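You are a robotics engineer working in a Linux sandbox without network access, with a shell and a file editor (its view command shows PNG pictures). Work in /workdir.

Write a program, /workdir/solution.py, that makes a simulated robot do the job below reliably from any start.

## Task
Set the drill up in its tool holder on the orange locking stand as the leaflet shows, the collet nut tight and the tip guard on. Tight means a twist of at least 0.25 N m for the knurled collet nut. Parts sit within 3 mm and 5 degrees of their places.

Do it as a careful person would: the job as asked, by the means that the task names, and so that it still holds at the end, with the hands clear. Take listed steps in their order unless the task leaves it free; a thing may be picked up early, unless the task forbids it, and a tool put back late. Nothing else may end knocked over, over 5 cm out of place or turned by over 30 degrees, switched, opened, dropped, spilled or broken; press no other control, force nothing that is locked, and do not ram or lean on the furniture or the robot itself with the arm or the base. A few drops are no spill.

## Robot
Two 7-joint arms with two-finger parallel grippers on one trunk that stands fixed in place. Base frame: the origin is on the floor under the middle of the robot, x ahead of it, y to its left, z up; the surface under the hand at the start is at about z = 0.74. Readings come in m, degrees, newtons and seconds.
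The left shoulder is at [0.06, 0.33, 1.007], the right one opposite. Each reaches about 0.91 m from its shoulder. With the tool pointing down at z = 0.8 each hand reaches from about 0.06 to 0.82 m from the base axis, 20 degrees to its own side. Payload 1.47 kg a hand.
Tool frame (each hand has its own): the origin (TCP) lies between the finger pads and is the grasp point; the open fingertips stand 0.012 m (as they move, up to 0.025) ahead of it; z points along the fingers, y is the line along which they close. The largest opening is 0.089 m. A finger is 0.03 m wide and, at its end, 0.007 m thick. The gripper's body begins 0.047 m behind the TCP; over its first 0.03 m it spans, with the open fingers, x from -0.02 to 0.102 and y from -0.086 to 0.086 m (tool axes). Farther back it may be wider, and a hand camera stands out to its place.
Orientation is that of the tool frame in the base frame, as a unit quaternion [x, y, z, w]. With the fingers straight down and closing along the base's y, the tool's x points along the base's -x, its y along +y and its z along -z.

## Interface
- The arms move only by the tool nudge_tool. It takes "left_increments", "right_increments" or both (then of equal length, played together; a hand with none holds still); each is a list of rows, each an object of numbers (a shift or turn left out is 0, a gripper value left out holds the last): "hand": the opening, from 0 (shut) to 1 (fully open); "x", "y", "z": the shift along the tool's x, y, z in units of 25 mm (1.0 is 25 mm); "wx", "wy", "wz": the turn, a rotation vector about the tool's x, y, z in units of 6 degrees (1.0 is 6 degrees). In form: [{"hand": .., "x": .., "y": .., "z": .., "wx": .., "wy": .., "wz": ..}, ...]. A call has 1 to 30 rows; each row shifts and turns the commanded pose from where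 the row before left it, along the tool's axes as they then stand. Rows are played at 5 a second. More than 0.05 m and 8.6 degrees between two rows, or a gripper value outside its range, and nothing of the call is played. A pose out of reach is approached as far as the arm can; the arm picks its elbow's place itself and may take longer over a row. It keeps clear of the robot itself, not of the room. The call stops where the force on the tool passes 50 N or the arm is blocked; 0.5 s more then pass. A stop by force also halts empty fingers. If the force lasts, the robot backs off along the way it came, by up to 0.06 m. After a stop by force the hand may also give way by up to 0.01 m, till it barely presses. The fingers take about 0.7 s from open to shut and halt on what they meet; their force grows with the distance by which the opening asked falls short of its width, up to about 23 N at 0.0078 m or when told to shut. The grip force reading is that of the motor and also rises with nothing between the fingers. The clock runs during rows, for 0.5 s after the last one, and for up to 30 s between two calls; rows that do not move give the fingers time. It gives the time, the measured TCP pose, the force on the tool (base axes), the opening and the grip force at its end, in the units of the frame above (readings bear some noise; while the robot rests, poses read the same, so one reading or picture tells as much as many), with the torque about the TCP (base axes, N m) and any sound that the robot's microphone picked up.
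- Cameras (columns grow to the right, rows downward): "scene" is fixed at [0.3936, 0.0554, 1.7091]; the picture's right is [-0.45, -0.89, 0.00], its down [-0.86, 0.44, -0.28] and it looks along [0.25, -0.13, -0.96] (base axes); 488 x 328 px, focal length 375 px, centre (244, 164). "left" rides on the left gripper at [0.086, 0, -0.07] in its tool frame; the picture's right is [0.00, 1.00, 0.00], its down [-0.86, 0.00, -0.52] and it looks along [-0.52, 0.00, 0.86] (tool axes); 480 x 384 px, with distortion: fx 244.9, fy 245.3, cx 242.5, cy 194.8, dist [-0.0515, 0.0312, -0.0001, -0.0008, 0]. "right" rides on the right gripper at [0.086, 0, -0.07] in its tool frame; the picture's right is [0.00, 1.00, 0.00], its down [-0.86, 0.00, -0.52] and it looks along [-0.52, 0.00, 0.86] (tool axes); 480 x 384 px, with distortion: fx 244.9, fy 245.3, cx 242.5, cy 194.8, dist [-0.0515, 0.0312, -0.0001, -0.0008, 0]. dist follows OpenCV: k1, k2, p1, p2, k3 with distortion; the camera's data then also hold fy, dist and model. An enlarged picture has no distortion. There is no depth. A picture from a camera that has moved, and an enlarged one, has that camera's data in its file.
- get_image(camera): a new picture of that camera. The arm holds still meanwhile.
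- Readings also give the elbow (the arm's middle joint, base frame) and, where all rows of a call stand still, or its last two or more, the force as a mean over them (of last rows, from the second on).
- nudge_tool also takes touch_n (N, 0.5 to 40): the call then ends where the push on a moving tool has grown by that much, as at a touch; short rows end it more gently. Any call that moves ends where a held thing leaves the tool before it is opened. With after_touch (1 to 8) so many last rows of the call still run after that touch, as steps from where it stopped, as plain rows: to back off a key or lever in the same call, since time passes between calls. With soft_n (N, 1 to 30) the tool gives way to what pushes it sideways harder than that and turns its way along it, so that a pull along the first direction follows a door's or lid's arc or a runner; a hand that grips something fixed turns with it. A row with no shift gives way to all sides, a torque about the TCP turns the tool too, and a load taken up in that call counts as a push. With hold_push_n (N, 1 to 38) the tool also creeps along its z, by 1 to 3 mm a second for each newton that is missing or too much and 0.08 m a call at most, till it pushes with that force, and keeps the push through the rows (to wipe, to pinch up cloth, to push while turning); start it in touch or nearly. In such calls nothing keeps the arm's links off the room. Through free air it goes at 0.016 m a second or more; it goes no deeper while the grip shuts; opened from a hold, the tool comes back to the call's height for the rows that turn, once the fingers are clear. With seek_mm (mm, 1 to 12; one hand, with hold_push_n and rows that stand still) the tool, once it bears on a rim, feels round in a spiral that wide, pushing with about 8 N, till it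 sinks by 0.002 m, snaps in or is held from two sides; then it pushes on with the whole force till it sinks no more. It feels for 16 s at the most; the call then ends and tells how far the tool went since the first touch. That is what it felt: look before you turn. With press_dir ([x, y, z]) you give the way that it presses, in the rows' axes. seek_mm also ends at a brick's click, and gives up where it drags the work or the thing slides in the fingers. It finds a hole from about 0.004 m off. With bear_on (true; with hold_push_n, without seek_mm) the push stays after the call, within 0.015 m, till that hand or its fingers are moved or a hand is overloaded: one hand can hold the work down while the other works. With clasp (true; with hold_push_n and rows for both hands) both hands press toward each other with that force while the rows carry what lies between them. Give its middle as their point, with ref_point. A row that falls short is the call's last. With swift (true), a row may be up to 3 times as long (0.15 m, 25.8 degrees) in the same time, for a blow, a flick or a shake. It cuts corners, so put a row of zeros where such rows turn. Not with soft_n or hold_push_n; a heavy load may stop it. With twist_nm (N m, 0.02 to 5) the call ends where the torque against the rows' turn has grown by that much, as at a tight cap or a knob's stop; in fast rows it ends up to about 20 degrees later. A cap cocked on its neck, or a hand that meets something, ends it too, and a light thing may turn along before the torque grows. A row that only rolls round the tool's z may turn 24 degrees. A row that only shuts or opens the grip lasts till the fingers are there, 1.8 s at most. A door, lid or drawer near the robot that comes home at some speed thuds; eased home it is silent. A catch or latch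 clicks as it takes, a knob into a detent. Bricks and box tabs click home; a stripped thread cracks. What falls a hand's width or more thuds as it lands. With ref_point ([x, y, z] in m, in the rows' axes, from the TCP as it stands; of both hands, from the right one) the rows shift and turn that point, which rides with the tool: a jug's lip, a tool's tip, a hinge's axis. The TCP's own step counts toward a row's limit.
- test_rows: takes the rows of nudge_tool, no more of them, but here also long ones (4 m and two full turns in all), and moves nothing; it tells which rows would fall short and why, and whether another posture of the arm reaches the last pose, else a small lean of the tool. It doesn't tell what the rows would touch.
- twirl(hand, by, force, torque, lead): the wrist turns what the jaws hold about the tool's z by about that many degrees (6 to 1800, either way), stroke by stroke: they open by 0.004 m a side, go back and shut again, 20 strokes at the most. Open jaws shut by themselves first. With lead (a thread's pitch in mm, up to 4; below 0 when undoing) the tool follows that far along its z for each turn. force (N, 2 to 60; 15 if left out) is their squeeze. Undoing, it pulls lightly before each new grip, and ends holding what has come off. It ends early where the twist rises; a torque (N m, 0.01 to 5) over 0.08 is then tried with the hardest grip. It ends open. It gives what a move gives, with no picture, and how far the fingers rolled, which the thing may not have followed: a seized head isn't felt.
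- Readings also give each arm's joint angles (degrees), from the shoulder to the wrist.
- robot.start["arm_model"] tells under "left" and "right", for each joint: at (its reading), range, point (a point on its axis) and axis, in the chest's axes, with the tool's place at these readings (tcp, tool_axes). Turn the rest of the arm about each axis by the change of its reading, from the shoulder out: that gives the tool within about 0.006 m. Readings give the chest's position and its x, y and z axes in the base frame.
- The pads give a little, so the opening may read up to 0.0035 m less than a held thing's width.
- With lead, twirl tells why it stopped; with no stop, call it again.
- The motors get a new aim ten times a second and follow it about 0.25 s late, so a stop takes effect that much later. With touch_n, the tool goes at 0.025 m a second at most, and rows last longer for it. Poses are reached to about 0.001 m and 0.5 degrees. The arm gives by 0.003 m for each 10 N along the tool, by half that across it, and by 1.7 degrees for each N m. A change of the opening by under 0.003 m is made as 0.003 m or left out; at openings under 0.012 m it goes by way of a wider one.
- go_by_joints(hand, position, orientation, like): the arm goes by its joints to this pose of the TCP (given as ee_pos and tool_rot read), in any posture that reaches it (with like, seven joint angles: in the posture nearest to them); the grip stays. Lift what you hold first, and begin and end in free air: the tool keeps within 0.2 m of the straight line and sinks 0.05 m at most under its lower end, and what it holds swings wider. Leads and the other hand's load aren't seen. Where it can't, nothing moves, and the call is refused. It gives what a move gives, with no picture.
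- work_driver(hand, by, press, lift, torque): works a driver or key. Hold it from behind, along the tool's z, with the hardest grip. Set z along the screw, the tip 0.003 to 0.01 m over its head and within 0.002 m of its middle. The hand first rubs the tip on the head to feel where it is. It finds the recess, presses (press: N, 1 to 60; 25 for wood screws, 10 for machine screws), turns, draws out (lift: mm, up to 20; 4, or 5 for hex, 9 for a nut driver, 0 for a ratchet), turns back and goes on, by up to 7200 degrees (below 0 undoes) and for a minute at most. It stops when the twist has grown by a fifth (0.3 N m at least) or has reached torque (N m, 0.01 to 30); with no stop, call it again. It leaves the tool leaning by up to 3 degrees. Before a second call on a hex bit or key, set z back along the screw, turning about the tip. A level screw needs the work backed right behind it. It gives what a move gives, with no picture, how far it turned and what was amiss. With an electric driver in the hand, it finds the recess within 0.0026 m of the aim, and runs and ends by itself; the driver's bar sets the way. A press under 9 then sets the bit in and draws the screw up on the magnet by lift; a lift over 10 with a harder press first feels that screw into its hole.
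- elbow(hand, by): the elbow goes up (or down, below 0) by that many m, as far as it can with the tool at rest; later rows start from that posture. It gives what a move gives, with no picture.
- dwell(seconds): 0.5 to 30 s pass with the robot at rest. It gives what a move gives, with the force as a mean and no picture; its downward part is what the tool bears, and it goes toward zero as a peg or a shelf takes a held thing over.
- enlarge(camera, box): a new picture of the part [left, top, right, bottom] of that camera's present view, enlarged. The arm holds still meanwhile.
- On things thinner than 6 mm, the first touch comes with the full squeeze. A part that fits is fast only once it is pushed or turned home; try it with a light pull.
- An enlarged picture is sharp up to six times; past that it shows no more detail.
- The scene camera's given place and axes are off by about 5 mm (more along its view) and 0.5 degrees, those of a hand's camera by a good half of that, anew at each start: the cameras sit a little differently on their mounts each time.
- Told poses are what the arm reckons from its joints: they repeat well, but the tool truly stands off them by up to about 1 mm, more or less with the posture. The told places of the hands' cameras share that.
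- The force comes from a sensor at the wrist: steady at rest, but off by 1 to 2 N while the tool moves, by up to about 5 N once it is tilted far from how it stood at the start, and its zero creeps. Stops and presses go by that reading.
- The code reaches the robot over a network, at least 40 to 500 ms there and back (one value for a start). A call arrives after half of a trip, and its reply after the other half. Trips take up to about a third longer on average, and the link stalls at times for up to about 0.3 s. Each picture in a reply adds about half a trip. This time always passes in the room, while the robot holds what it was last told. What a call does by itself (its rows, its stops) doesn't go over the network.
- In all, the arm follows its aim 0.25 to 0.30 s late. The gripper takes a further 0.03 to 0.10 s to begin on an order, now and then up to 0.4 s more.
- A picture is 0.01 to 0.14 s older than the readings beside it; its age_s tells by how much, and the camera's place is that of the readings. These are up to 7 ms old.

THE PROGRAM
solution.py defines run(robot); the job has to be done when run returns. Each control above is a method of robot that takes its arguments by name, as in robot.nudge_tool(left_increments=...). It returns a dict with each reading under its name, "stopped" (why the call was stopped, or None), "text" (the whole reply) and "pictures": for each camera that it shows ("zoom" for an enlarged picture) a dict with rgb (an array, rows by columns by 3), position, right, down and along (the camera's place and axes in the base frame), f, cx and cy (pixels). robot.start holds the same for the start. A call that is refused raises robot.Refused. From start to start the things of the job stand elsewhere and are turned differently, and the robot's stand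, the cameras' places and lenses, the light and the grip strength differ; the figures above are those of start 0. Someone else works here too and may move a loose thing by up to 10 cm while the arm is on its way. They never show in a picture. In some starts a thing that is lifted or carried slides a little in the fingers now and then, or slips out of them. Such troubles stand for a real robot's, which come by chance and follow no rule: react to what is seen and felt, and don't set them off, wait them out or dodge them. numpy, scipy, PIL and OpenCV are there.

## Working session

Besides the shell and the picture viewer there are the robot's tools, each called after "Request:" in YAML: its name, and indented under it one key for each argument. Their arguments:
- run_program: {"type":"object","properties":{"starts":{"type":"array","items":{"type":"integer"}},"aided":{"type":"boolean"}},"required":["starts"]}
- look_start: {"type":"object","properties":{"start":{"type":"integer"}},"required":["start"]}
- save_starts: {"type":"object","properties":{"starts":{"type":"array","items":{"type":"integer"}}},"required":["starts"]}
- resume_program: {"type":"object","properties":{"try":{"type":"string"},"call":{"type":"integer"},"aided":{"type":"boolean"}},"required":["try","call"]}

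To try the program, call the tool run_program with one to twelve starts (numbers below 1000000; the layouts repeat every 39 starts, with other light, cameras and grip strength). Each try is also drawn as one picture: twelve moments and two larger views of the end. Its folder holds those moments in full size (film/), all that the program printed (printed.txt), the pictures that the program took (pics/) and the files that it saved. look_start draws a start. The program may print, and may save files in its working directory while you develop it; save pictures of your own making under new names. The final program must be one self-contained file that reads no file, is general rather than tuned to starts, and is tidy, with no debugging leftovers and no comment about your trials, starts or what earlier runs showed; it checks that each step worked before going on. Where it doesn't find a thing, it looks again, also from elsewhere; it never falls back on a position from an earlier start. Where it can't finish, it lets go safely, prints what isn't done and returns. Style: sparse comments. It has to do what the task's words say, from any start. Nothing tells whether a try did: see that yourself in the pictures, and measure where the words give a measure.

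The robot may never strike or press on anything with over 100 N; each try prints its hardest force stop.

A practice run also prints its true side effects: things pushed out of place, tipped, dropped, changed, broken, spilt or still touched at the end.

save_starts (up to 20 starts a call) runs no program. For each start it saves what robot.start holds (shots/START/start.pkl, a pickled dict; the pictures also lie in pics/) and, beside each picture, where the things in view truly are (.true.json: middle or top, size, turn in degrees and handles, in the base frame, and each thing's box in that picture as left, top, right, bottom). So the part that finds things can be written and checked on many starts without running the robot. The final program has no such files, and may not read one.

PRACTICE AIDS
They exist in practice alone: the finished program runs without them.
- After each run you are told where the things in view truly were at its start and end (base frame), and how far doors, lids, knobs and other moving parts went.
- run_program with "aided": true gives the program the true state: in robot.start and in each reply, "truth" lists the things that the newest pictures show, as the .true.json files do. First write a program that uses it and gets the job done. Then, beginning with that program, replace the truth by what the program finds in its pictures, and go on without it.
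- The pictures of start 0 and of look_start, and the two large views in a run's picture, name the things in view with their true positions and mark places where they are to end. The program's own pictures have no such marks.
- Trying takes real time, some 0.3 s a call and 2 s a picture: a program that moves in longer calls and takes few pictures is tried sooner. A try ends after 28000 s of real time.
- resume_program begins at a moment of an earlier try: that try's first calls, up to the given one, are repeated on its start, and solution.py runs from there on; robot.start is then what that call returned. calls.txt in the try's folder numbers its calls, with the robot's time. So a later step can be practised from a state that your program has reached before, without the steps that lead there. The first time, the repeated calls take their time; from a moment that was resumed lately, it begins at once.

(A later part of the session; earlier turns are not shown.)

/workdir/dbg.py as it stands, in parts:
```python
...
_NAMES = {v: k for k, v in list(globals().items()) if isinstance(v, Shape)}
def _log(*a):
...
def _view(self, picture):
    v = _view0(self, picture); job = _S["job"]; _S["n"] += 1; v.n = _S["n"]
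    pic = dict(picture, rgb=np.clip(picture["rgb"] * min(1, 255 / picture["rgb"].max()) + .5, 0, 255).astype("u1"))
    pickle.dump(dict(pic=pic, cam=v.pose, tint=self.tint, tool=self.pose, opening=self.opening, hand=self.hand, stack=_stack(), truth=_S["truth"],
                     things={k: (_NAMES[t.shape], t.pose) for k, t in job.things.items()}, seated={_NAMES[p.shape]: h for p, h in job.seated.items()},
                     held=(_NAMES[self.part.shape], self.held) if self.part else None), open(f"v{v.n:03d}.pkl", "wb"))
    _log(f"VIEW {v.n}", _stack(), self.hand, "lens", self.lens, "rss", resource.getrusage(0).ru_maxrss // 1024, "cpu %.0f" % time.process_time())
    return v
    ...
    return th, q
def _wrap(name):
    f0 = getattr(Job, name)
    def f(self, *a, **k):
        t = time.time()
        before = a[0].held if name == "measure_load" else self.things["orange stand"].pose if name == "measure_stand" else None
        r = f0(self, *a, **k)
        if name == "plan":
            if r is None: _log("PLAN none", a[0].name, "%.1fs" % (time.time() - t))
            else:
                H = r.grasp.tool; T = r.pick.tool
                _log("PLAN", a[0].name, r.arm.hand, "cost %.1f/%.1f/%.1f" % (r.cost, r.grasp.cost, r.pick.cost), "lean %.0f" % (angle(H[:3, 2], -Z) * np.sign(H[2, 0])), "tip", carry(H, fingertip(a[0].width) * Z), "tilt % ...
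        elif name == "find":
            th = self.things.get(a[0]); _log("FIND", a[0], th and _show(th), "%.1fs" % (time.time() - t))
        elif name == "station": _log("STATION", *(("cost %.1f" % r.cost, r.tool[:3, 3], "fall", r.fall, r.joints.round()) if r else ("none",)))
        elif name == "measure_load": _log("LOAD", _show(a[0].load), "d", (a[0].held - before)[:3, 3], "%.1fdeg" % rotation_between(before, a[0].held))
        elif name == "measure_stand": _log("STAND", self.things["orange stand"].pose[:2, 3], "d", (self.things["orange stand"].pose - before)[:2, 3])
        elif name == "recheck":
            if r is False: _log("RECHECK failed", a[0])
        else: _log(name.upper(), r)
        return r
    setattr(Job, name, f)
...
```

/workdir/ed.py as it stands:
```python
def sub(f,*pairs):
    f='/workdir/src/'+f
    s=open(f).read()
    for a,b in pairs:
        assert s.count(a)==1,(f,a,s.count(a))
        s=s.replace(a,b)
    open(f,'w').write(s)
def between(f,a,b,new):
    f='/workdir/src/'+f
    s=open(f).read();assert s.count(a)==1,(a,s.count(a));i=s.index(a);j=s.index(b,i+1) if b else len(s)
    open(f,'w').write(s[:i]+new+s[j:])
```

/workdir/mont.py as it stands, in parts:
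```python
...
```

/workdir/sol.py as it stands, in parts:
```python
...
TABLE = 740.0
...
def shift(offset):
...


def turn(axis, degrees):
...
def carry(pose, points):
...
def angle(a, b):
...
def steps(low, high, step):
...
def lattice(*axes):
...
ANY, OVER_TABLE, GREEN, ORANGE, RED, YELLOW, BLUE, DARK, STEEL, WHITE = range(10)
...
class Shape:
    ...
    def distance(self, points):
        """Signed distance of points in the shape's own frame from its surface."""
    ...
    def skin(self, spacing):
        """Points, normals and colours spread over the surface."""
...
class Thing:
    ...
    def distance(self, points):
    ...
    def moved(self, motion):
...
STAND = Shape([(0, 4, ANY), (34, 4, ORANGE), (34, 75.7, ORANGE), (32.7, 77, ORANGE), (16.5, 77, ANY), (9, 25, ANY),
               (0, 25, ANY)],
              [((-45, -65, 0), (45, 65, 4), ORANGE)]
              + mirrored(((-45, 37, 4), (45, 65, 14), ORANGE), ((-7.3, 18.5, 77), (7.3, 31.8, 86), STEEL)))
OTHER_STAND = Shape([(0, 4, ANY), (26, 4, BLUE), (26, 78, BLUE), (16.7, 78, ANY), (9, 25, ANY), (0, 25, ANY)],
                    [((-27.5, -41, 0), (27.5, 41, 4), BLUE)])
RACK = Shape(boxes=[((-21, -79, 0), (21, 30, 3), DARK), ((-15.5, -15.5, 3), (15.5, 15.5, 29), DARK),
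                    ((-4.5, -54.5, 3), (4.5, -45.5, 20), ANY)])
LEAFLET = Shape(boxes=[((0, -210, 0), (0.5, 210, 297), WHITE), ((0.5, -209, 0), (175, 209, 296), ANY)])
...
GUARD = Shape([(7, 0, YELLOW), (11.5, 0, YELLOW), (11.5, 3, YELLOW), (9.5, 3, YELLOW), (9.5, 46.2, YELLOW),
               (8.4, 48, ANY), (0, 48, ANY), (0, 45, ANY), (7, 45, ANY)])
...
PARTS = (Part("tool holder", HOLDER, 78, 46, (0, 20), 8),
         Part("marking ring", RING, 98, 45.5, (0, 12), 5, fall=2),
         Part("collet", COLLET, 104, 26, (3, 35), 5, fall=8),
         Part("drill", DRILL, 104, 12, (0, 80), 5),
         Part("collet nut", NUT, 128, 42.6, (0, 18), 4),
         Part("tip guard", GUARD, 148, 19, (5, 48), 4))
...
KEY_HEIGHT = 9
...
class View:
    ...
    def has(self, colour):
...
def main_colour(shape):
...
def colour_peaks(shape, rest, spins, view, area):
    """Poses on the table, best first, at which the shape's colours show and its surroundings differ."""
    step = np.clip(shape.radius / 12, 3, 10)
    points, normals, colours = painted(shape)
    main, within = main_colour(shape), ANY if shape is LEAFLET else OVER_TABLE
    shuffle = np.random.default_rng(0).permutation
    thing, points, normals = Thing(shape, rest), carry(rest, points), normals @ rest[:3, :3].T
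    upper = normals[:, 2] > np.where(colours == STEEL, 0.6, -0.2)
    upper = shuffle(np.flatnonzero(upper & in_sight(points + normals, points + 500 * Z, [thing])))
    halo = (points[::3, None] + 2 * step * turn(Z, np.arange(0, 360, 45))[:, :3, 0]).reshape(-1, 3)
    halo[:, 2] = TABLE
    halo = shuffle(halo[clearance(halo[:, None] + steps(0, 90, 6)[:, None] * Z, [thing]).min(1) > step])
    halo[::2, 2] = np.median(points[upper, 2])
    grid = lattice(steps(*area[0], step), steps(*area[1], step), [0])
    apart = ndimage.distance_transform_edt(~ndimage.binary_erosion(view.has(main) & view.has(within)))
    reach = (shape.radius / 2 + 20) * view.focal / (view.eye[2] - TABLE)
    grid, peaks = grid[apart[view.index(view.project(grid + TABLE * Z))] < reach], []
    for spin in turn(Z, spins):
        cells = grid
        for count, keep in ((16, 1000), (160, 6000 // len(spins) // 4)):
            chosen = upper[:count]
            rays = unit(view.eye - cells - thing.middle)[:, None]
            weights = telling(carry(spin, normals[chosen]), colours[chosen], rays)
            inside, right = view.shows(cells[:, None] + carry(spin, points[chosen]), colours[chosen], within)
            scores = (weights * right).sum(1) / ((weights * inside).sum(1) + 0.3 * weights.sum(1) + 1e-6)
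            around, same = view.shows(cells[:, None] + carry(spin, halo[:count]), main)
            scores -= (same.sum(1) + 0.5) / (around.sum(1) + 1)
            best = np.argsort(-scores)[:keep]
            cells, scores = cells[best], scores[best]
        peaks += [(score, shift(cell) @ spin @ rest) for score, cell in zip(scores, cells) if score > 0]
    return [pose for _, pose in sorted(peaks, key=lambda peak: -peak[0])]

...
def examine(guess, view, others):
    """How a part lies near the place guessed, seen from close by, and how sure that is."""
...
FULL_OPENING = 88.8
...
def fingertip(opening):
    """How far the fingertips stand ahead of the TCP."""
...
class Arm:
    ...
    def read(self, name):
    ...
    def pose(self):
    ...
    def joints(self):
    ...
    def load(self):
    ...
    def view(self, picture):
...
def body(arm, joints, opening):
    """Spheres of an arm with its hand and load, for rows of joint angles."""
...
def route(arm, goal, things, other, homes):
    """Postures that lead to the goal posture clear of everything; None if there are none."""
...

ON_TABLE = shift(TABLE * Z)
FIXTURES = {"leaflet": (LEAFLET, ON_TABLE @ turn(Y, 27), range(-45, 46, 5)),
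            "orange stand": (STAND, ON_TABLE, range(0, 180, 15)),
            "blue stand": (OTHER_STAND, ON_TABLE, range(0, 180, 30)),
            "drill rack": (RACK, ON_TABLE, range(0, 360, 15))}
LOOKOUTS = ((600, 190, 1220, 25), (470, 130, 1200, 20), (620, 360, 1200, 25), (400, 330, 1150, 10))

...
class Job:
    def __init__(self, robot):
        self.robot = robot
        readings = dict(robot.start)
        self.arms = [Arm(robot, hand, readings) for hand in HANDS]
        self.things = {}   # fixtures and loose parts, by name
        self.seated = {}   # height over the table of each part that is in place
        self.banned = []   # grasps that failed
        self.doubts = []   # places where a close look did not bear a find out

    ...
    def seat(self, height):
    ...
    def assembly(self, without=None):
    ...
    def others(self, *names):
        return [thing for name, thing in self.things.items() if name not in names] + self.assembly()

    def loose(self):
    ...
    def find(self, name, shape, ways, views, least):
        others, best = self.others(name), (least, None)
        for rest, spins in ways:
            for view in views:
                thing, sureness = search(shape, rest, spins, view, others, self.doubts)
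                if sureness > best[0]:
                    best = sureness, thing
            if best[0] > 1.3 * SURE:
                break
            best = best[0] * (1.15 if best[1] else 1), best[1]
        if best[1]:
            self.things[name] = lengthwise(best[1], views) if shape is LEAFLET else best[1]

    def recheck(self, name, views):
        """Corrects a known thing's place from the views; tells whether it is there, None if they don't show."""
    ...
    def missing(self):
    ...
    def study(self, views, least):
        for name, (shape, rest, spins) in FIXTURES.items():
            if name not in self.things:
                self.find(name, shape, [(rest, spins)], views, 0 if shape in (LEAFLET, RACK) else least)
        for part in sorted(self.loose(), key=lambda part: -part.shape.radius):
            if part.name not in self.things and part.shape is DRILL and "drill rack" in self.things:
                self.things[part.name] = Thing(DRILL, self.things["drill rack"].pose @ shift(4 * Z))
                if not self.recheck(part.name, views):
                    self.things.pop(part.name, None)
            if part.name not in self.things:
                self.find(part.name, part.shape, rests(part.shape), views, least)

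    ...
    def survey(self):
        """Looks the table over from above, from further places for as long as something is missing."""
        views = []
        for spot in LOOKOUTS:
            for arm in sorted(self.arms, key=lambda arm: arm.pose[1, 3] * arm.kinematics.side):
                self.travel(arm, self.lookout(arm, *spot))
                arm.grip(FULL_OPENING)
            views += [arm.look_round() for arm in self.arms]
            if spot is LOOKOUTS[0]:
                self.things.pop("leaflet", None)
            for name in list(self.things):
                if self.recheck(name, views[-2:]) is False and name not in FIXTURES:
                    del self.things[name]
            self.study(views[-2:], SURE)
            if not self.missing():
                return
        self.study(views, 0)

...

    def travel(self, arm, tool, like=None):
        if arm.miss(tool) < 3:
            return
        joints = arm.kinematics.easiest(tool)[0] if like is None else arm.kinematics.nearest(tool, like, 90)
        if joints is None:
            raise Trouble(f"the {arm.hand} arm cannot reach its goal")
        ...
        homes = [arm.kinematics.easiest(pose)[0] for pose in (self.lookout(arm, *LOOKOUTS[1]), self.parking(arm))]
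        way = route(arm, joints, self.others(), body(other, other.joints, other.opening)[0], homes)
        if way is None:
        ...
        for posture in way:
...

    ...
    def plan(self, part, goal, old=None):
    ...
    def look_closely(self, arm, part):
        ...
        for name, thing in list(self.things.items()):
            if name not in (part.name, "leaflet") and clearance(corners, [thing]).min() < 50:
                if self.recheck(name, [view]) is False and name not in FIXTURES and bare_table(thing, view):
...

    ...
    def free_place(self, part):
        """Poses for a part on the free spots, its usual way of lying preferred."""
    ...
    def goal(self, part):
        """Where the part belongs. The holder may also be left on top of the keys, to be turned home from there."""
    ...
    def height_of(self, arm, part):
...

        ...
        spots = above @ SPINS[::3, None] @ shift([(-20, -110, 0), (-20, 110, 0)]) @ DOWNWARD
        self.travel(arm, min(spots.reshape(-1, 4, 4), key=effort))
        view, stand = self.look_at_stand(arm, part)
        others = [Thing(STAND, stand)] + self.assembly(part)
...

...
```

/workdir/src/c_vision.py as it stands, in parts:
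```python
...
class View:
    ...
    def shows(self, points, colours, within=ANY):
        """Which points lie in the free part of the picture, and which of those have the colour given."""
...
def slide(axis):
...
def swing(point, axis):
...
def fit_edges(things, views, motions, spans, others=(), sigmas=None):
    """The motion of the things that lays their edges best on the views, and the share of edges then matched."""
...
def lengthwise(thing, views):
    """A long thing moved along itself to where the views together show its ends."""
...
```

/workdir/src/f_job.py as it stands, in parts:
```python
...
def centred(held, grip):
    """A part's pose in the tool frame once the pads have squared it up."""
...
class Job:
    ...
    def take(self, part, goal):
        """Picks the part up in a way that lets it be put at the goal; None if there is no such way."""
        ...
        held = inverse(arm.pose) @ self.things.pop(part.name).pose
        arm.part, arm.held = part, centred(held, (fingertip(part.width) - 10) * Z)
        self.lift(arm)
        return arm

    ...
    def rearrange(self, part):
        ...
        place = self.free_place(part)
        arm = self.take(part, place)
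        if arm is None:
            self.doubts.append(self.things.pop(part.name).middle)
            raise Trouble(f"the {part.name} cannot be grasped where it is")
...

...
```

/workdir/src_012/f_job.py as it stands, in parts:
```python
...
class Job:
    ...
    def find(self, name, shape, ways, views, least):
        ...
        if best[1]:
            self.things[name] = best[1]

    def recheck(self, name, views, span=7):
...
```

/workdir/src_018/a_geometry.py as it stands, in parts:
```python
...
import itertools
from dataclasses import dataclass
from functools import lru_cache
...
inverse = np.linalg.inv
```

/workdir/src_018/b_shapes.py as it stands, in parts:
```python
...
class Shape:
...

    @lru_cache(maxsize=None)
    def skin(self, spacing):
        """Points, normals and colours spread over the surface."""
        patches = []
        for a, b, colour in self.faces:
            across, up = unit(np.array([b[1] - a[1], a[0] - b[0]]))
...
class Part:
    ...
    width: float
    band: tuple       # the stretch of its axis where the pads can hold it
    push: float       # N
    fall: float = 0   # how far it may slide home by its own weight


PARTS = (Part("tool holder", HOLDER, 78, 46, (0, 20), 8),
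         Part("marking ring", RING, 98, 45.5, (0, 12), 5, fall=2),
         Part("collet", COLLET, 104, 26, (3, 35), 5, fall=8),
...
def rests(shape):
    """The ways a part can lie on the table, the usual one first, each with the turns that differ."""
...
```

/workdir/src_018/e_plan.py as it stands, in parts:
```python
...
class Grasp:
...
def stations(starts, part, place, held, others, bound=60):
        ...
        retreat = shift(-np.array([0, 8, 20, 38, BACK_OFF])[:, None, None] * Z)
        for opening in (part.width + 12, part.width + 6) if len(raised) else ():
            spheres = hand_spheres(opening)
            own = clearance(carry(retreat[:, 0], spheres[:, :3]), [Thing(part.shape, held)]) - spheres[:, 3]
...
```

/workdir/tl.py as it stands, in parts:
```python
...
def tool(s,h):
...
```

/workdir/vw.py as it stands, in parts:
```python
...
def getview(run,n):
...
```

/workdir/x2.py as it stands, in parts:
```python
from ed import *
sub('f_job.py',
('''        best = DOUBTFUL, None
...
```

View /workdir/v/vw.png

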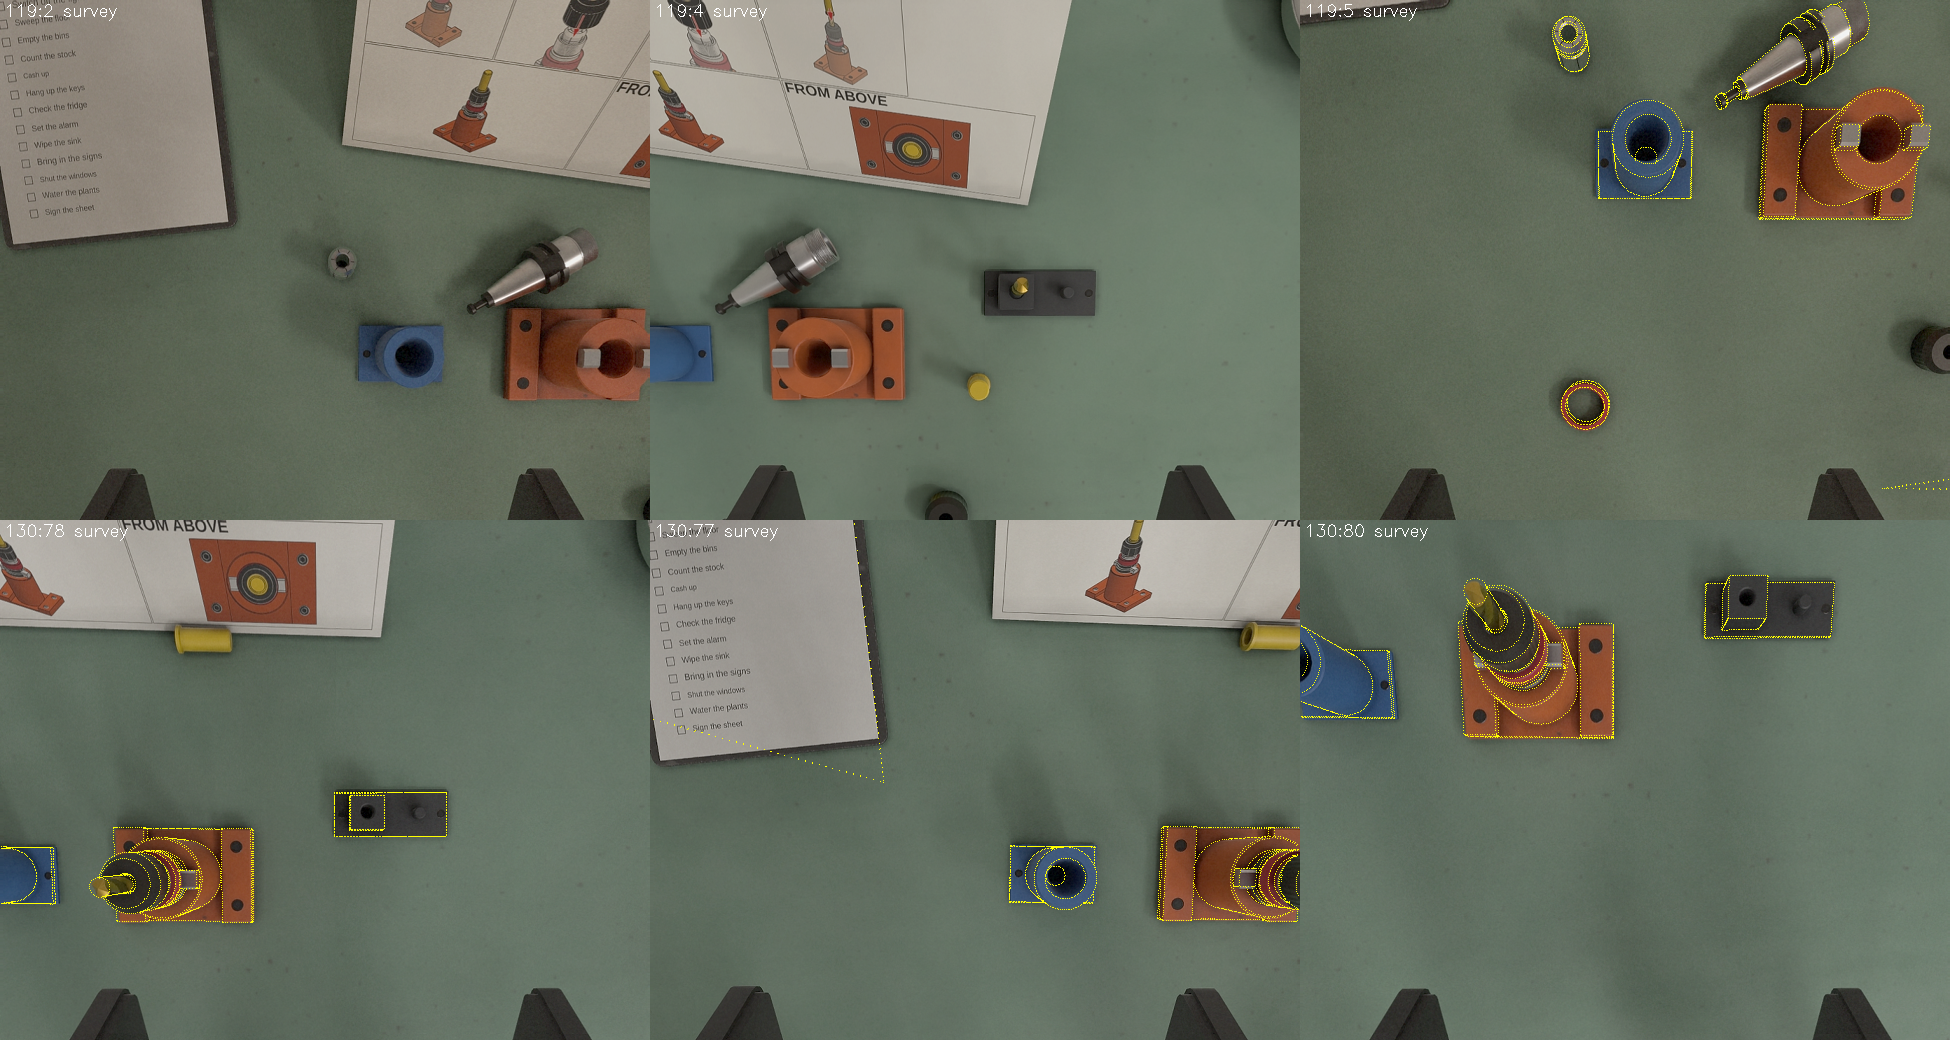

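```bash
cd /workdir && export OMP_NUM_THREADS=1 OPENBLAS_NUM_THREADS=1; python3 - <<'E'
from ed import *
between('c_vision.py','def lengthwise(',None,'''def find_leaflet(views):
    """The leaflet, from the straight line along which its white face meets the table; None if there is none."""
    def seen(points, colour):
        return np.any([view.shows(points, colour)[1] for view in views], 0)

    across, along = steps(350, 1100, 3), steps(-800, 800, 10)
    grid, best = lattice(across, along, [TABLE]).reshape(len(across), len(along), 3), (12, None)
    for spin in turn(Z, steps(-60, 60, 1.5)):
        white, green = seen(carry(spin, grid), WHITE), seen(carry(spin, grid), GREEN)
        evidence = 1.0 * (white[3:] & green[:-3]) - (green[3:] & ~white[3:])
        scores = ndimage.convolve1d(evidence, np.ones(int(2 * LEAFLET.high[1] / 10)), mode="constant")
        cell = np.unravel_index(scores.argmax(), scores.shape)
        if scores[cell] > best[0]:
            best = scores[cell], Thing(LEAFLET, spin @ shift(grid[cell] + 4.5 * X) @ turn(Y, 27))
    thing = best[1]
    return thing and thing.moved(fit_edges([thing], views, [slide(X), slide(Y), swing(thing.pose[:3, 3], Z)], [5, 12, 1])[0])
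''')
E
python3 build.py; cat > t_leaf.py <<'E'
from bench import *
runs=[r[5:] for p in ('012','014','017','018','019') for r in sorted(glob.glob(f'runs/{p}_*'))]
runs.sort(key=lambda r:int(r.split('start')[1])%39)
runs=runs[:30] if sys.argv[1]=='0' else runs[30:]
for run in runs:
    vs=[getview(run,n)[0] for n in (2,4)];t=time.time()
    th=find_leaflet(vs)
    print(int(run.split('start')[1])%39,run,th and (th.pose[:2,3].round(1),round(np.degrees(np.arctan2(-th.pose[0,1],th.pose[1,1])),1)),'%.1fs'%(time.time()-t),flush=True)
E
(python3 t_leaf.py 0 > v/s0.txt 2>&1 & python3 t_leaf.py 1 > v/s1.txt 2>&1; wait); cat v/s0.txt v/s1.txt | sed 's/np.float64//;s/array//'
```

```text
0 012_start0 (([866.9, -24.8]), (3.3)) 0.9s
0 014_start0 (([866.9, -24.6]), (3.3)) 0.8s
0 017_start39 (([868.5, -26.9]), (3.2)) 0.8s
0 019_start117 (([868.2, -25.8]), (3.5)) 0.8s
1 012_start1 (([792.7, 159.4]), (-13.0)) 0.8s
1 014_start1 (([792.7, 159.5]), (-13.0)) 0.9s
1 017_start40 (([796.6, 155.2]), (-13.0)) 1.0s
1 018_start79 (([796.9, 157.1]), (-13.3)) 0.8s
1 019_start118 (([796.5, 159.1]), (-12.9)) 0.7s
2 012_start2 (([753.2, -29.5]), (-7.1)) 0.7s
2 014_start2 (([755. , -28.9]), (-7.9)) 0.7s
2 017_start41 (([752. , -30.3]), (-7.4)) 0.7s
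2 019_start119 (([751.7, -28.9]), (-7.3)) 0.7s
3 012_start3 (([789.4, 153.3]), (-5.4)) 1.1s
3 018_start81 (([787.8, 153.1]), (-5.4)) 1.1s
4 012_start4 (([735.2, -46. ]), (-0.8)) 0.9s
4 018_start82 (([736.5, -38.4]), (-1.4)) 0.9s
4 019_start121 (([737.9, -37.2]), (-0.7)) 1.3s
5 012_start5 (([837.9,  76.4]), (-8.7)) 1.1s
5 018_start83 (([843. ,  75.5]), (-8.6)) 0.7s
6 012_start6 (([795.4, 127.3]), (5.2)) 1.1s
6 018_start84 (([799.1, 130.2]), (5.3)) 0.8s
7 012_start7 (([719.9, 151. ]), (20.2)) 0.8s
7 018_start85 (([718.8, 151.6]), (19.9)) 0.7s
8 014_start8 (([852.9, -77.5]), (-1.9)) 0.7s
8 017_start47 (([857.8, -79.2]), (-2.1)) 0.7s
8 019_start125 (([857.8, -78.7]), (-1.9)) 0.7s
9 012_start9 (([ 759.6, -105.6]), (-0.9)) 0.8s
9 018_start87 (([ 758.5, -104.8]), (-0.7)) 0.7s
10 012_start10 (([ 825.8, -177.5]), (12.0)) 0.7s
10 014_start10 (([ 825.6, -177.2]), (12.0)) 0.9s
10 017_start49 (([ 826.6, -176.7]), (12.2)) 0.8s
10 018_start88 (([ 825.2, -177.9]), (12.0)) 0.8s
11 012_start11 (([695. ,  -0.9]), (16.3)) 0.8s
11 019_start128 (([694.7,  -0.1]), (16.2)) 0.7s
12 012_start12 (([795.9, 108.8]), (0.3)) 0.7s
12 019_start129 (([795.4,  96.6]), (0.8)) 0.7s
13 014_start13 (([809.3, -29.3]), (-1.8)) 0.7s
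13 017_start52 (([811.1, -27.2]), (-1.5)) 1.1s
13 018_start91 (([808.8, -30.6]), (-1.6)) 0.9s
13 019_start130 (([810.4, -30.3]), (-2.2)) 0.8s
14 014_start14 (([756. , 144.1]), (-3.0)) 1.1s
14 017_start53 (([755.3, 143.7]), (-2.8)) 0.8s
14 019_start131 (([754.7, 141.6]), (-2.5)) 0.8s
15 014_start15 (([782.3,   8.9]), (11.0)) 0.8s
15 017_start54 (([782.4,   9.5]), (11.2)) 1.1s
15 018_start93 (([782.2,   8.9]), (11.2)) 0.8s
15 019_start132 (([781.2,   8.6]), (11.6)) 0.8s
16 014_start16 (([821.5, -33.1]), (-9.4)) 0.8s
16 017_start55 (([820.8, -32.8]), (-8.9)) 0.8s
16 018_start94 (([823.7, -36.2]), (-9.0)) 0.8s
17 014_start17 (([785.,  66.]), (-0.1)) 1.1s
17 017_start56 (([788.4,  56.8]), (-0.2)) 0.8s
17 018_start95 (([786.1,  63.6]), (-0.3)) 0.8s
18 014_start18 (([706.2,  93.5]), (3.3)) 0.7s
18 017_start57 (([707.7,  94.4]), (2.9)) 0.8s
18 019_start135 (([708.2,  94. ]), (3.2)) 0.8s
19 014_start19 (([803.1, -89.9]), (2.8)) 0.7s
19 017_start58 (([802.5, -90.2]), (3.1)) 0.7s
19 019_start136 (([803.5, -89.8]), (2.8)) 0.8s
```

```bash
cd /workdir && export OMP_NUM_THREADS=1 OPENBLAS_NUM_THREADS=1; cat t_hand.py | head -40; cat tl.py
```

```text
from vw import *
import sol
class A:
    def __init__(s,d): s.pose=d['tool'];s.part=next(p for p in PARTS if p.shape is getattr(sol,d['held'][0]));s.held=d['held'][1]
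    load=property(lambda s:Thing(s.part.shape,s.pose@s.held))
class J:
    def __init__(s,th): s.o=[t for k,t in th.items() if k!='held']
    def others(s): return s.o
S=[];f0=sol.surest
def sp(f):
    r=f0(f);S.append(r[1]);return r
sol.surest=sp
rng=np.random.default_rng(0)
KEY={"HOLDER": "holder", "RING": "ring", "COLLET": "collet", "DRILL": "bit", "NUT": "nut", "GUARD": "guard"}
for run in sys.argv[1:]:
    last=None
    for f in sorted(glob.glob(f'runs/{run}/v*.pkl')):
        d=load(f)
        if not d['held'] or d['held'][0]==last: continue
        last=d['held'][0];n=int(f[-7:-4]);v,th,d=getview(run,n);T=tr(d,KEY[last]);out=[]
        for pert in (0,1):
            a=A(d);S.clear()
            if pert:
                g=carry(a.held,pinched(a.part,a.held).mean()*Z);pv=rng.uniform(-30,30);up=inverse(a.pose)[:3,2]
                a.held=shift(up*rng.uniform(0,8))@turn_about(g,Y,pv)@a.held
            try: Job.measure_load(J(th),a,v);e=a.load.middle-np.array(T['centre'])*1e3;out.append(f"{e.round(1)} tilt {angle(a.load.pose[:3,2],Z):.0f}/{T['tilt']} wide {S and round(S[0],2)}")
            except Trouble as e: out.append('FAIL')
        print(run[4:],n,last,out[0],'| pv %.0f'%pv,out[1],flush=True)
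from sol import *
import sys,json,glob,pickle,time
from mont import mont
np.set_printoptions(precision=2,suppress=True,linewidth=170)
def load(f): return pickle.load(open(f,'rb'))
CP=np.array([86.2,0,-69.8])
def tip(w): return -30+np.sqrt(55**2-(w/2-9)**2)
def tool(s,h):
    T=shift(np.array(s[h+'_ee_pos'])*1e3);T[:3,:3]=Rotation.from_quat(s[h+'_tool_rot']).as_matrix();return T
def pads_(w,a=14.65,L=37.5,r=3):
    t=tip(w);ph=np.radians(np.arange(0,91,30))
    q=np.c_[a-r+r*np.cos(ph),L/2-r+r*np.sin(ph)]
    o=np.vstack([q,q[::-1]*[-1,1],-q,q[::-1]*[1,-1],q[:1]])
    return Shape(marks=[[(x,s*w/2,t-L/2+z) for x,z in o] for s in(-1,1)])
def fingers_(w):
    t=tip(w)
    return Shape(boxes=mirrored(((-15.5,w/2,t-39),(15.5,w/2+7,t),DARK),((-8.5,w/2,t-46),(8.5,w/2+13.5,t-9),DARK),((-15,w/2,t-60),(15,w/2+17,t-40),DARK)))
def mkview(p,h,tint,cp=CP,blockers=()):
    T=tool(p['state'],h);C=shift(carry(T,cp));C[:3,:3]=Rotation.from_matrix(np.c_[p['right'],p['down'],p['along']]).as_matrix()
    return View(p,C,tint,blockers)
def draw(view,things,others=(),scale=2,gamma=1.5):
    im=cv2.resize((255*np.clip(view.rgb[...,::-1]/255,0,1)**(1/gamma)).astype('u1'),None,fx=scale,fy=scale,interpolation=cv2.INTER_CUBIC)
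    o=Outline(things,view,others,[slide(X)])
    for u,v in (o.pixels+.5)*scale-.5: cv2.circle(im,(int(round(u)),int(round(v))),1 if scale>1 else 0,(0,255,255),-1)
    return im
SH={'holder':HOLDER,'ring':RING,'collet':COLLET,'bit':DRILL,'guard':GUARD,'nut':NUT}
def truth(n):
    t=json.load(open(glob.glob(f'shots/{n}/pics/*scene*.true.json')[0]));out={}
    for x in t['things']:
        k=x['name'].split()[-1];c=np.array(x['centre'])*1e3
        if k=='holder': out[k]=Thing(HOLDER,shift([c[0],c[1],761.5])@turn(Z,x['yaw'])@turn(Y,90)@turn(Z,90)@shift([0,0,8.5]))
        elif k in SH: out[k]=Thing(SH[k],shift([c[0],c[1],744 if k=='bit' else 740]))
    d=out['bit'].pose[:3,3]*[1,1,0]+[0,0,740]
    out['rack']=Thing(RACK,shift(d));out['stand']=Thing(STAND,shift(d+[-60,175,0]));out['blue']=Thing(OTHER_STAND,shift(d+[-60,345,0]))
    return out
def calview(n,h):
    p=mosaic([load(f'runs/010_start{n}/sv_{h}_{i}{j}.pkl') for j in range(3) for i in range(2)])
    T=tool(p['state'],h);t=table_tint(p['rgb'])
    M,q=fit_edges([Thing(pads_(88.8),T)],[mkview(p,h,t)],[slide(T[:3,i]) for i in range(3)],[9,9,9])
    return mkview(p,h,t,CP-(inverse(T)@M@T)[:3,3],[Thing(fingers_(88.8),T)])
NS=(0,1,2,3,4,5,6,7,9,10,11,12)
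def tr(d,key): return next((t for t in d['truth'] if t['name'].endswith(key)),None)
def plot(xs,curves,title,lo=-25,hi=25,size=(310,230)):
    im=np.full(size[::-1]+(3,),255,'u1');f=lambda x,y:np.c_[(np.array(x)-xs[0])/(xs[-1]-xs[0])*size[0],(hi-np.array(y))/(hi-lo)*size[1]].astype(np.int32)
    cv2.polylines(im,[f([xs[0],xs[-1]],[0,0]),f([0,0],[lo,hi])],False,(190,190,190))
    for c,col in zip(curves,((255,0,0),(0,0,255),(0,0,0))): cv2.polylines(im,[f(xs,c)],False,col)
    cv2.putText(im,title,(4,16),0,.5,(0,0,0));cv2.rectangle(im,(0,0),size,(0,0,0));return im
```

```bash
cd /workdir && export OMP_NUM_THREADS=1 OPENBLAS_NUM_THREADS=1; python3 - <<'E'
from ed import *
sub('c_vision.py',('''    main, within = main_colour(shape), ANY if shape is LEAFLET else OVER_TABLE
''','''    main = main_colour(shape)
'''),('view.has(main) & view.has(within)','view.has(main) & view.has(OVER_TABLE)'),('colours[chosen], within)','colours[chosen], OVER_TABLE)'),
('''    thing = best[1]
    return thing and thing.moved(fit_edges([thing], views, [slide(X), slide(Y), swing(thing.pose[:3, 3], Z)], [5, 12, 1])[0])
''','''    if best[1]:
        motions = [slide(X), slide(Y), swing(best[1].pose[:3, 3], Z)]
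        return best[1].moved(fit_edges([best[1]], views, motions, [5, 12, 1])[0])
'''))
sub('f_job.py',('''FIXTURES = {"leaflet": (LEAFLET, ON_TABLE @ turn(Y, 27), range(-45, 46, 5)),
            "orange stand": (STAND, ON_TABLE, range(0, 180, 15)),
            "blue stand": (OTHER_STAND, ON_TABLE, range(0, 180, 30)),
            "drill rack": (RACK, ON_TABLE, range(0, 360, 15))}
''','''FIXTURES = {"orange stand": (STAND, range(0, 180, 15)),
            "blue stand": (OTHER_STAND, range(0, 180, 30)),
            "drill rack": (RACK, range(0, 360, 15))}
'''),('ON_TABLE = shift(TABLE * Z)\n',''),
('''        self.things = {}   # fixtures and loose parts, by name
''','''        self.leaflet = None
        self.things = {}   # fixtures and loose parts, by name
'''),
('''        return [thing for name, thing in self.things.items() if name not in names] + self.assembly()
''','''        known = [thing for name, thing in self.things.items() if name not in names]
        return known + self.assembly() + [self.leaflet] * bool(self.leaflet)
'''),
('''            self.things[name] = lengthwise(best[1], views) if shape is LEAFLET else best[1]
''','''            self.things[name] = best[1]
'''),
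('''        for name, (shape, rest, spins) in FIXTURES.items():
            if name not in self.things:
                self.find(name, shape, [(rest, spins)], views, 0 if shape in (LEAFLET, RACK) else least)
''','''        for name, (shape, spins) in FIXTURES.items():
            if name not in self.things:
                self.find(name, shape, [(shift(TABLE * Z), spins)], views, 0 if shape is RACK else least)
'''),
('''            if spot is LOOKOUTS[0]:
                self.things.pop("leaflet", None)
''','''            self.leaflet = find_leaflet(views) or self.leaflet
'''),
('''            if not self.missing():
                return
''','''            if self.leaflet and not self.missing():
                return
'''),
('if name not in (part.name, "leaflet") and clearance','if name != part.name and clearance'),
('''    def travel(self, arm, tool, like=None):''','''    def travel(self, arm, tool, like=None, avoid=()):'''),
('''route(arm, joints, self.others(), body(''','''route(arm, joints, [*self.others(), *avoid], body('''),
('''        self.travel(arm, min(spots.reshape(-1, 4, 4), key=effort))
''','''        expected = [Thing(part.shape, self.seat(part.seat + raised)) for raised in (0, KEY_HEIGHT)]
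        self.travel(arm, min(spots.reshape(-1, 4, 4), key=effort), avoid=expected)
'''))
s=open('dbg.py').read()
s=s.replace('things={k: (_NAMES[t.shape], t.pose) for k, t in job.things.items()}','things={k: (_NAMES[t.shape], t.pose) for k, t in dict(job.things, leaflet=job.leaflet).items() if t}')
s=s.replace('''def _wrap(name):''','''_fl0 = find_leaflet
def find_leaflet(views):
    th = _fl0(views); _log("LEAFLET", th and th.pose[:2, 3], th and np.degrees(np.arctan2(-th.pose[0, 1], th.pose[1, 1])).round(1)); return th
def _wrap(name):''')
open('dbg.py','w').write(s)
E
python3 build.py; ls *.py; cat > fake.py <<'E'
from vw import *
import sol
START=load('shots/0/start.pkl')
class FR:
    start=START
    class Refused(Exception): pass
def fakejob(run,n):
    v,th,d=getview(run,n);j=Job(FR());j.things={k:t for k,t in th.items() if k not in d['seated'] and k not in('held','leaflet')}
    j.seated={p:d['seated'][k] for k in d['seated'] for p in PARTS if p.shape is getattr(sol,k)}
    j.leaflet=find_leaflet([getview(run,i)[0] for i in (2,4)])
    return j,v,d
E
cat > t_c.py <<'E'
from fake import *
j,v,d=fakejob('019_start130',45);part=PARTS[5]
th,q=examine(j.things[part.name],v,j.others(part.name));j.things[part.name]=th;print(th.middle,th.pose[:3,2],q, 'gap to leaflet',j.leaflet.distance(carry(th.pose,GUARD.skin(2)[0])).min())
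L=j.leaflet
for lf in (L,None):
  for dx in (0,-10,-20,-40,-80):
    j.leaflet=lf;j.things[part.name]=th.moved(shift([dx,0,0]))
    for g in (j.goal(part),j.free_place(part)):
        p=j.plan(part,g);print(bool(lf),dx,p and (round(p.cost,1),p.arm.hand,p.pick.joints.round(),round(angle(p.pick.tool[:3,2],-Z))))
E
python3 t_c.py
```

```text
bench.py
bshow.py
build.py
crop.py
dbg.py
drop.py
ed.py
fing.py
lib0.py
mont.py
pk.py
rims.py
sol.py
solution.py
st.py
stop.py
t_c.py
t_col.py
t_det.py
t_ex.py
t_hand.py
t_hgt.py
t_leaf.py
t_mem.py
t_pad.py
t_plan.py
t_rank.py
t_ref.py
t_roll.py
t_search.py
t_srch.py
tl.py
vw.py
vw2.py
x1.py
x2.py
[797.63 -75.2  750.5 ] [-0.   -1.   -0.05] 0.5926135871361754 gap to leaflet 3.9798649853733243
True 0 None
True 0 None
True -10 (np.float64(23.9), 'right', array([ 20.,  71.,  -5.,  41.,   5.,  58., 106.]), 10)
True -10 (np.float64(28.0), 'right', array([ 18.,  71.,   0.,  42.,  10.,  54., 102.]), 16)
True -20 (np.float64(16.3), 'right', array([ 23.,  70.,  -7.,  43.,   6.,  57., 108.]), 10)
True -20 (np.float64(23.1), 'right', array([ 23.,  70.,  -7.,  43.,   6.,  57., 108.]), 10)
True -40 (np.float64(14.7), 'right', array([ 24.,  62.,  -7.,  57.,   6.,  51., 108.]), 10)
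True -40 (np.float64(14.9), 'right', array([10., 70.,  9., 43., 15., 63., 96.]), 23)
True -80 (np.float64(13.0), 'right', array([ 24.,  62.,  -7.,  54.,   9.,  63., 106.]), 3)
True -80 (np.float64(13.6), 'right', array([16., 56., -3., 68., 30., 54., 87.]), 23)
False 0 None
False 0 None
False -10 (np.float64(21.4), 'right', array([ 20.,  71.,  -5.,  41.,   5.,  58., 106.]), 10)
False -10 (np.float64(26.4), 'right', array([ 18.,  71.,   0.,  42.,  10.,  54., 102.]), 16)
False -20 (np.float64(16.3), 'right', array([ 23.,  70.,  -7.,  43.,   6.,  57., 108.]), 10)
False -20 (np.float64(23.1), 'right', array([ 23.,  70.,  -7.,  43.,   6.,  57., 108.]), 10)
False -40 (np.float64(14.7), 'right', array([ 24.,  62.,  -7.,  57.,   6.,  51., 108.]), 10)
False -40 (np.float64(14.9), 'right', array([10., 70.,  9., 43., 15., 63., 96.]), 23)
False -80 (np.float64(13.0), 'right', array([ 24.,  62.,  -7.,  54.,   9.,  63., 106.]), 3)
False -80 (np.float64(13.6), 'right', array([16., 56., -3., 68., 30., 54., 87.]), 23)
```

```bash
cd /workdir && export OMP_NUM_THREADS=1 OPENBLAS_NUM_THREADS=1; python3 - <<'E'
from ed import *
sub('a_geometry.py',('from dataclasses import dataclass','from dataclasses import dataclass, replace'))
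sub('b_shapes.py',('''    band: tuple       # the stretch of its axis where the pads can hold it
''','''    band: tuple       # the stretch of its axis where the pads can hold it; empty if they hold it by its ends
'''),('''    fall: float = 0   # how far it may slide home by its own weight
''','''    fall: float = 0   # how far it may slide home by its own weight

    def endwise(self):
        return replace(self, width=self.shape.high[2] - self.shape.low[2], band=())
'''))
sub('e_plan.py',('''@lru_cache(maxsize=None)
def grasps(part):
    """Ways of holding a part across its axis, the surest first."""
    low, high = part.band
''','''def end_grasps(part):
    found = [Grasp(abs(aside) / 5 + 16 / bite, shift(part.shape.middle) @ turn(X, side)
                   @ shift([aside, 0, bite - fingertip(part.width)]))
             for side, aside, bite in lattice([90, -90], [0, -6, 6, -11, 11], [3, 5, 8, 14])]
    return sorted(found, key=lambda grasp: grasp.cost)


@lru_cache(maxsize=None)
def grasps(part):
    """Ways of holding a part, the surest first."""
    if not part.band:
        return end_grasps(part) if part.width < FULL_OPENING else []
    low, high = part.band
'''),('''        for opening in (part.width + 12, part.width + 6) if len(raised) else ():
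''','''        for opening in np.minimum((part.width + 12, part.width + 6), FULL_OPENING) if len(raised) else ():
'''))
sub('f_job.py',('''        arm.part, arm.held = part, centred(held, (fingertip(part.width) - 10) * Z)
''','''        arm.part, arm.held = part, centred(held, (fingertip(part.width) - 10) * Z) if part.band else held
'''),('''        arm = self.take(part, place)
        if arm is None:
            self.doubts''','''        arm = self.take(part, place) or self.take(part.endwise(), place)
        if arm is None:
            self.doubts'''))
E
python3 build.py; cat > t_c.py <<'E'
from fake import *
j,v,d=fakejob('019_start130',45)
j.things.pop('tip guard',None);L0=j.leaflet
for part in PARTS[1:]:
  for foot in (720,810,870):
    j.leaflet=L0.moved(shift([foot-810,0,0]));L=j.leaflet
    for y in (-75,100):
      rest=[r for r,s in rests(part.shape) if abs(r[2,2])<.5][0]
      th=Thing(part.shape,shift([foot-60,y,0])@turn(Z,88)@rest)
      while L.distance(carry(th.pose,part.shape.skin(2)[0])).min()>0.5: th=th.moved(shift([.5,0,0]))
      j.things[part.name]=th;out=[]
      for pp in (part,part.endwise()):
        t=time.time();p=j.plan(pp,j.free_place(part));out.append((p and (round(float(p.cost),1),p.arm.hand,int(p.pick.joints[3]),round(angle(p.pick.tool[:3,2],-Z)),carry(inverse(p.grasp.tool),part.shape.middle).round().tolist(),float(p.pick.opening)),round(time.time()-t,1)))
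      print(part.name,foot,y,out,flush=True);del j.things[part.name]
E
python3 t_c.py
```

```text
marking ring 720 -75 [((32.0, 'right', 104, 33, [-2.0, 0.0, 19.0], 51.5), 0.5), ((20.5, 'right', 89, 20, [-6.0, 0.0, 20.0], 24.0), 0.2)]
marking ring 720 100 [((32.3, 'left', 94, 33, [-5.0, 0.0, 18.0], 51.5), 0.5), ((15.7, 'left', 92, 20, [0.0, 0.0, 17.0], 24.0), 0.4)]
marking ring 810 -75 [((32.3, 'right', 78, 33, [-8.0, 0.0, 17.0], 51.5), 0.5), ((16.9, 'right', 55, 20, [0.0, 0.0, 17.0], 24.0), 0.5)]
marking ring 810 100 [((23.3, 'left', 75, 30, [-5.0, -0.0, 19.0], 57.5), 0.7), ((15.9, 'left', 74, 30, [0.0, 0.0, 17.0], 24.0), 0.5)]
marking ring 870 -75 [((33.5, 'right', 50, 33, [-2.0, 0.0, 19.0], 51.5), 0.4), (None, 0.2)]
marking ring 870 100 [((25.2, 'left', 43, 30, [-8.0, -0.0, 19.0], 57.5), 0.7), ((16.4, 'left', 63, 50, [0.0, 0.0, 11.0], 24.0), 0.4)]
collet 720 -75 [(None, 0.5), (None, 0.0)]
collet 720 100 [(None, 0.4), ((20.1, 'left', 61, 0, [-11.0, 0.0, 16.0], 52.0), 0.2)]
collet 810 -75 [(None, 0.4), ((21.0, 'right', 55, 20, [-6.0, 0.0, 19.0], 52.0), 0.1)]
collet 810 100 [(None, 0.4), ((20.0, 'left', 82, 40, [0.0, 0.0, 21.0], 52.0), 0.3)]
collet 870 -75 [(None, 0.4), (None, 0.1)]
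collet 870 100 [(None, 0.4), ((20.5, 'left', 56, 40, [0.0, 0.0, 21.0], 52.0), 0.2)]
drill 720 -75 [(None, 0.7), (None, 0.0)]
drill 720 100 [(None, 0.6), (None, 0.0)]
drill 810 -75 [(None, 0.7), (None, 0.0)]
drill 810 100 [(None, 0.7), (None, 0.0)]
drill 870 -75 [(None, 0.6), (None, 0.0)]
drill 870 100 [(None, 0.6), (None, 0.0)]
collet nut 720 -75 [(None, 0.5), ((20.6, 'right', 89, 20, [-6.0, 0.0, 20.0], 38.0), 0.1)]
collet nut 720 100 [(None, 0.4), ((16.2, 'left', 92, 20, [0.0, 0.0, 17.0], 38.0), 0.4)]
collet nut 810 -75 [(None, 0.4), ((17.2, 'right', 55, 20, [0.0, 0.0, 17.0], 38.0), 0.7)]
collet nut 810 100 [((25.3, 'left', 74, 30, [-1.0, -0.0, 20.0], 54.6), 0.7), ((16.0, 'left', 73, 30, [0.0, 0.0, 17.0], 38.0), 0.4)]
collet nut 870 -75 [(None, 0.3), (None, 0.2)]
collet nut 870 100 [((27.7, 'left', 40, 30, [-1.0, -0.0, 20.0], 54.6), 0.6), ((16.5, 'left', 58, 40, [0.0, 0.0, 17.0], 38.0), 0.5)]
tip guard 720 -75 [(None, 0.6), (None, 0.0)]
tip guard 720 100 [(None, 0.5), ((21.6, 'left', 63, 3, [-11.0, 0.0, 18.0], 60.0), 0.1)]
tip guard 810 -75 [(None, 0.5), (None, 0.0)]
tip guard 810 100 [(None, 0.5), (None, 0.0)]
tip guard 870 -75 [(None, 0.5), (None, 0.0)]
tip guard 870 100 [(None, 0.5), ((25.4, 'left', 61, 50, [-11.0, 0.0, 20.0], 60.0), 0.1)]
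```

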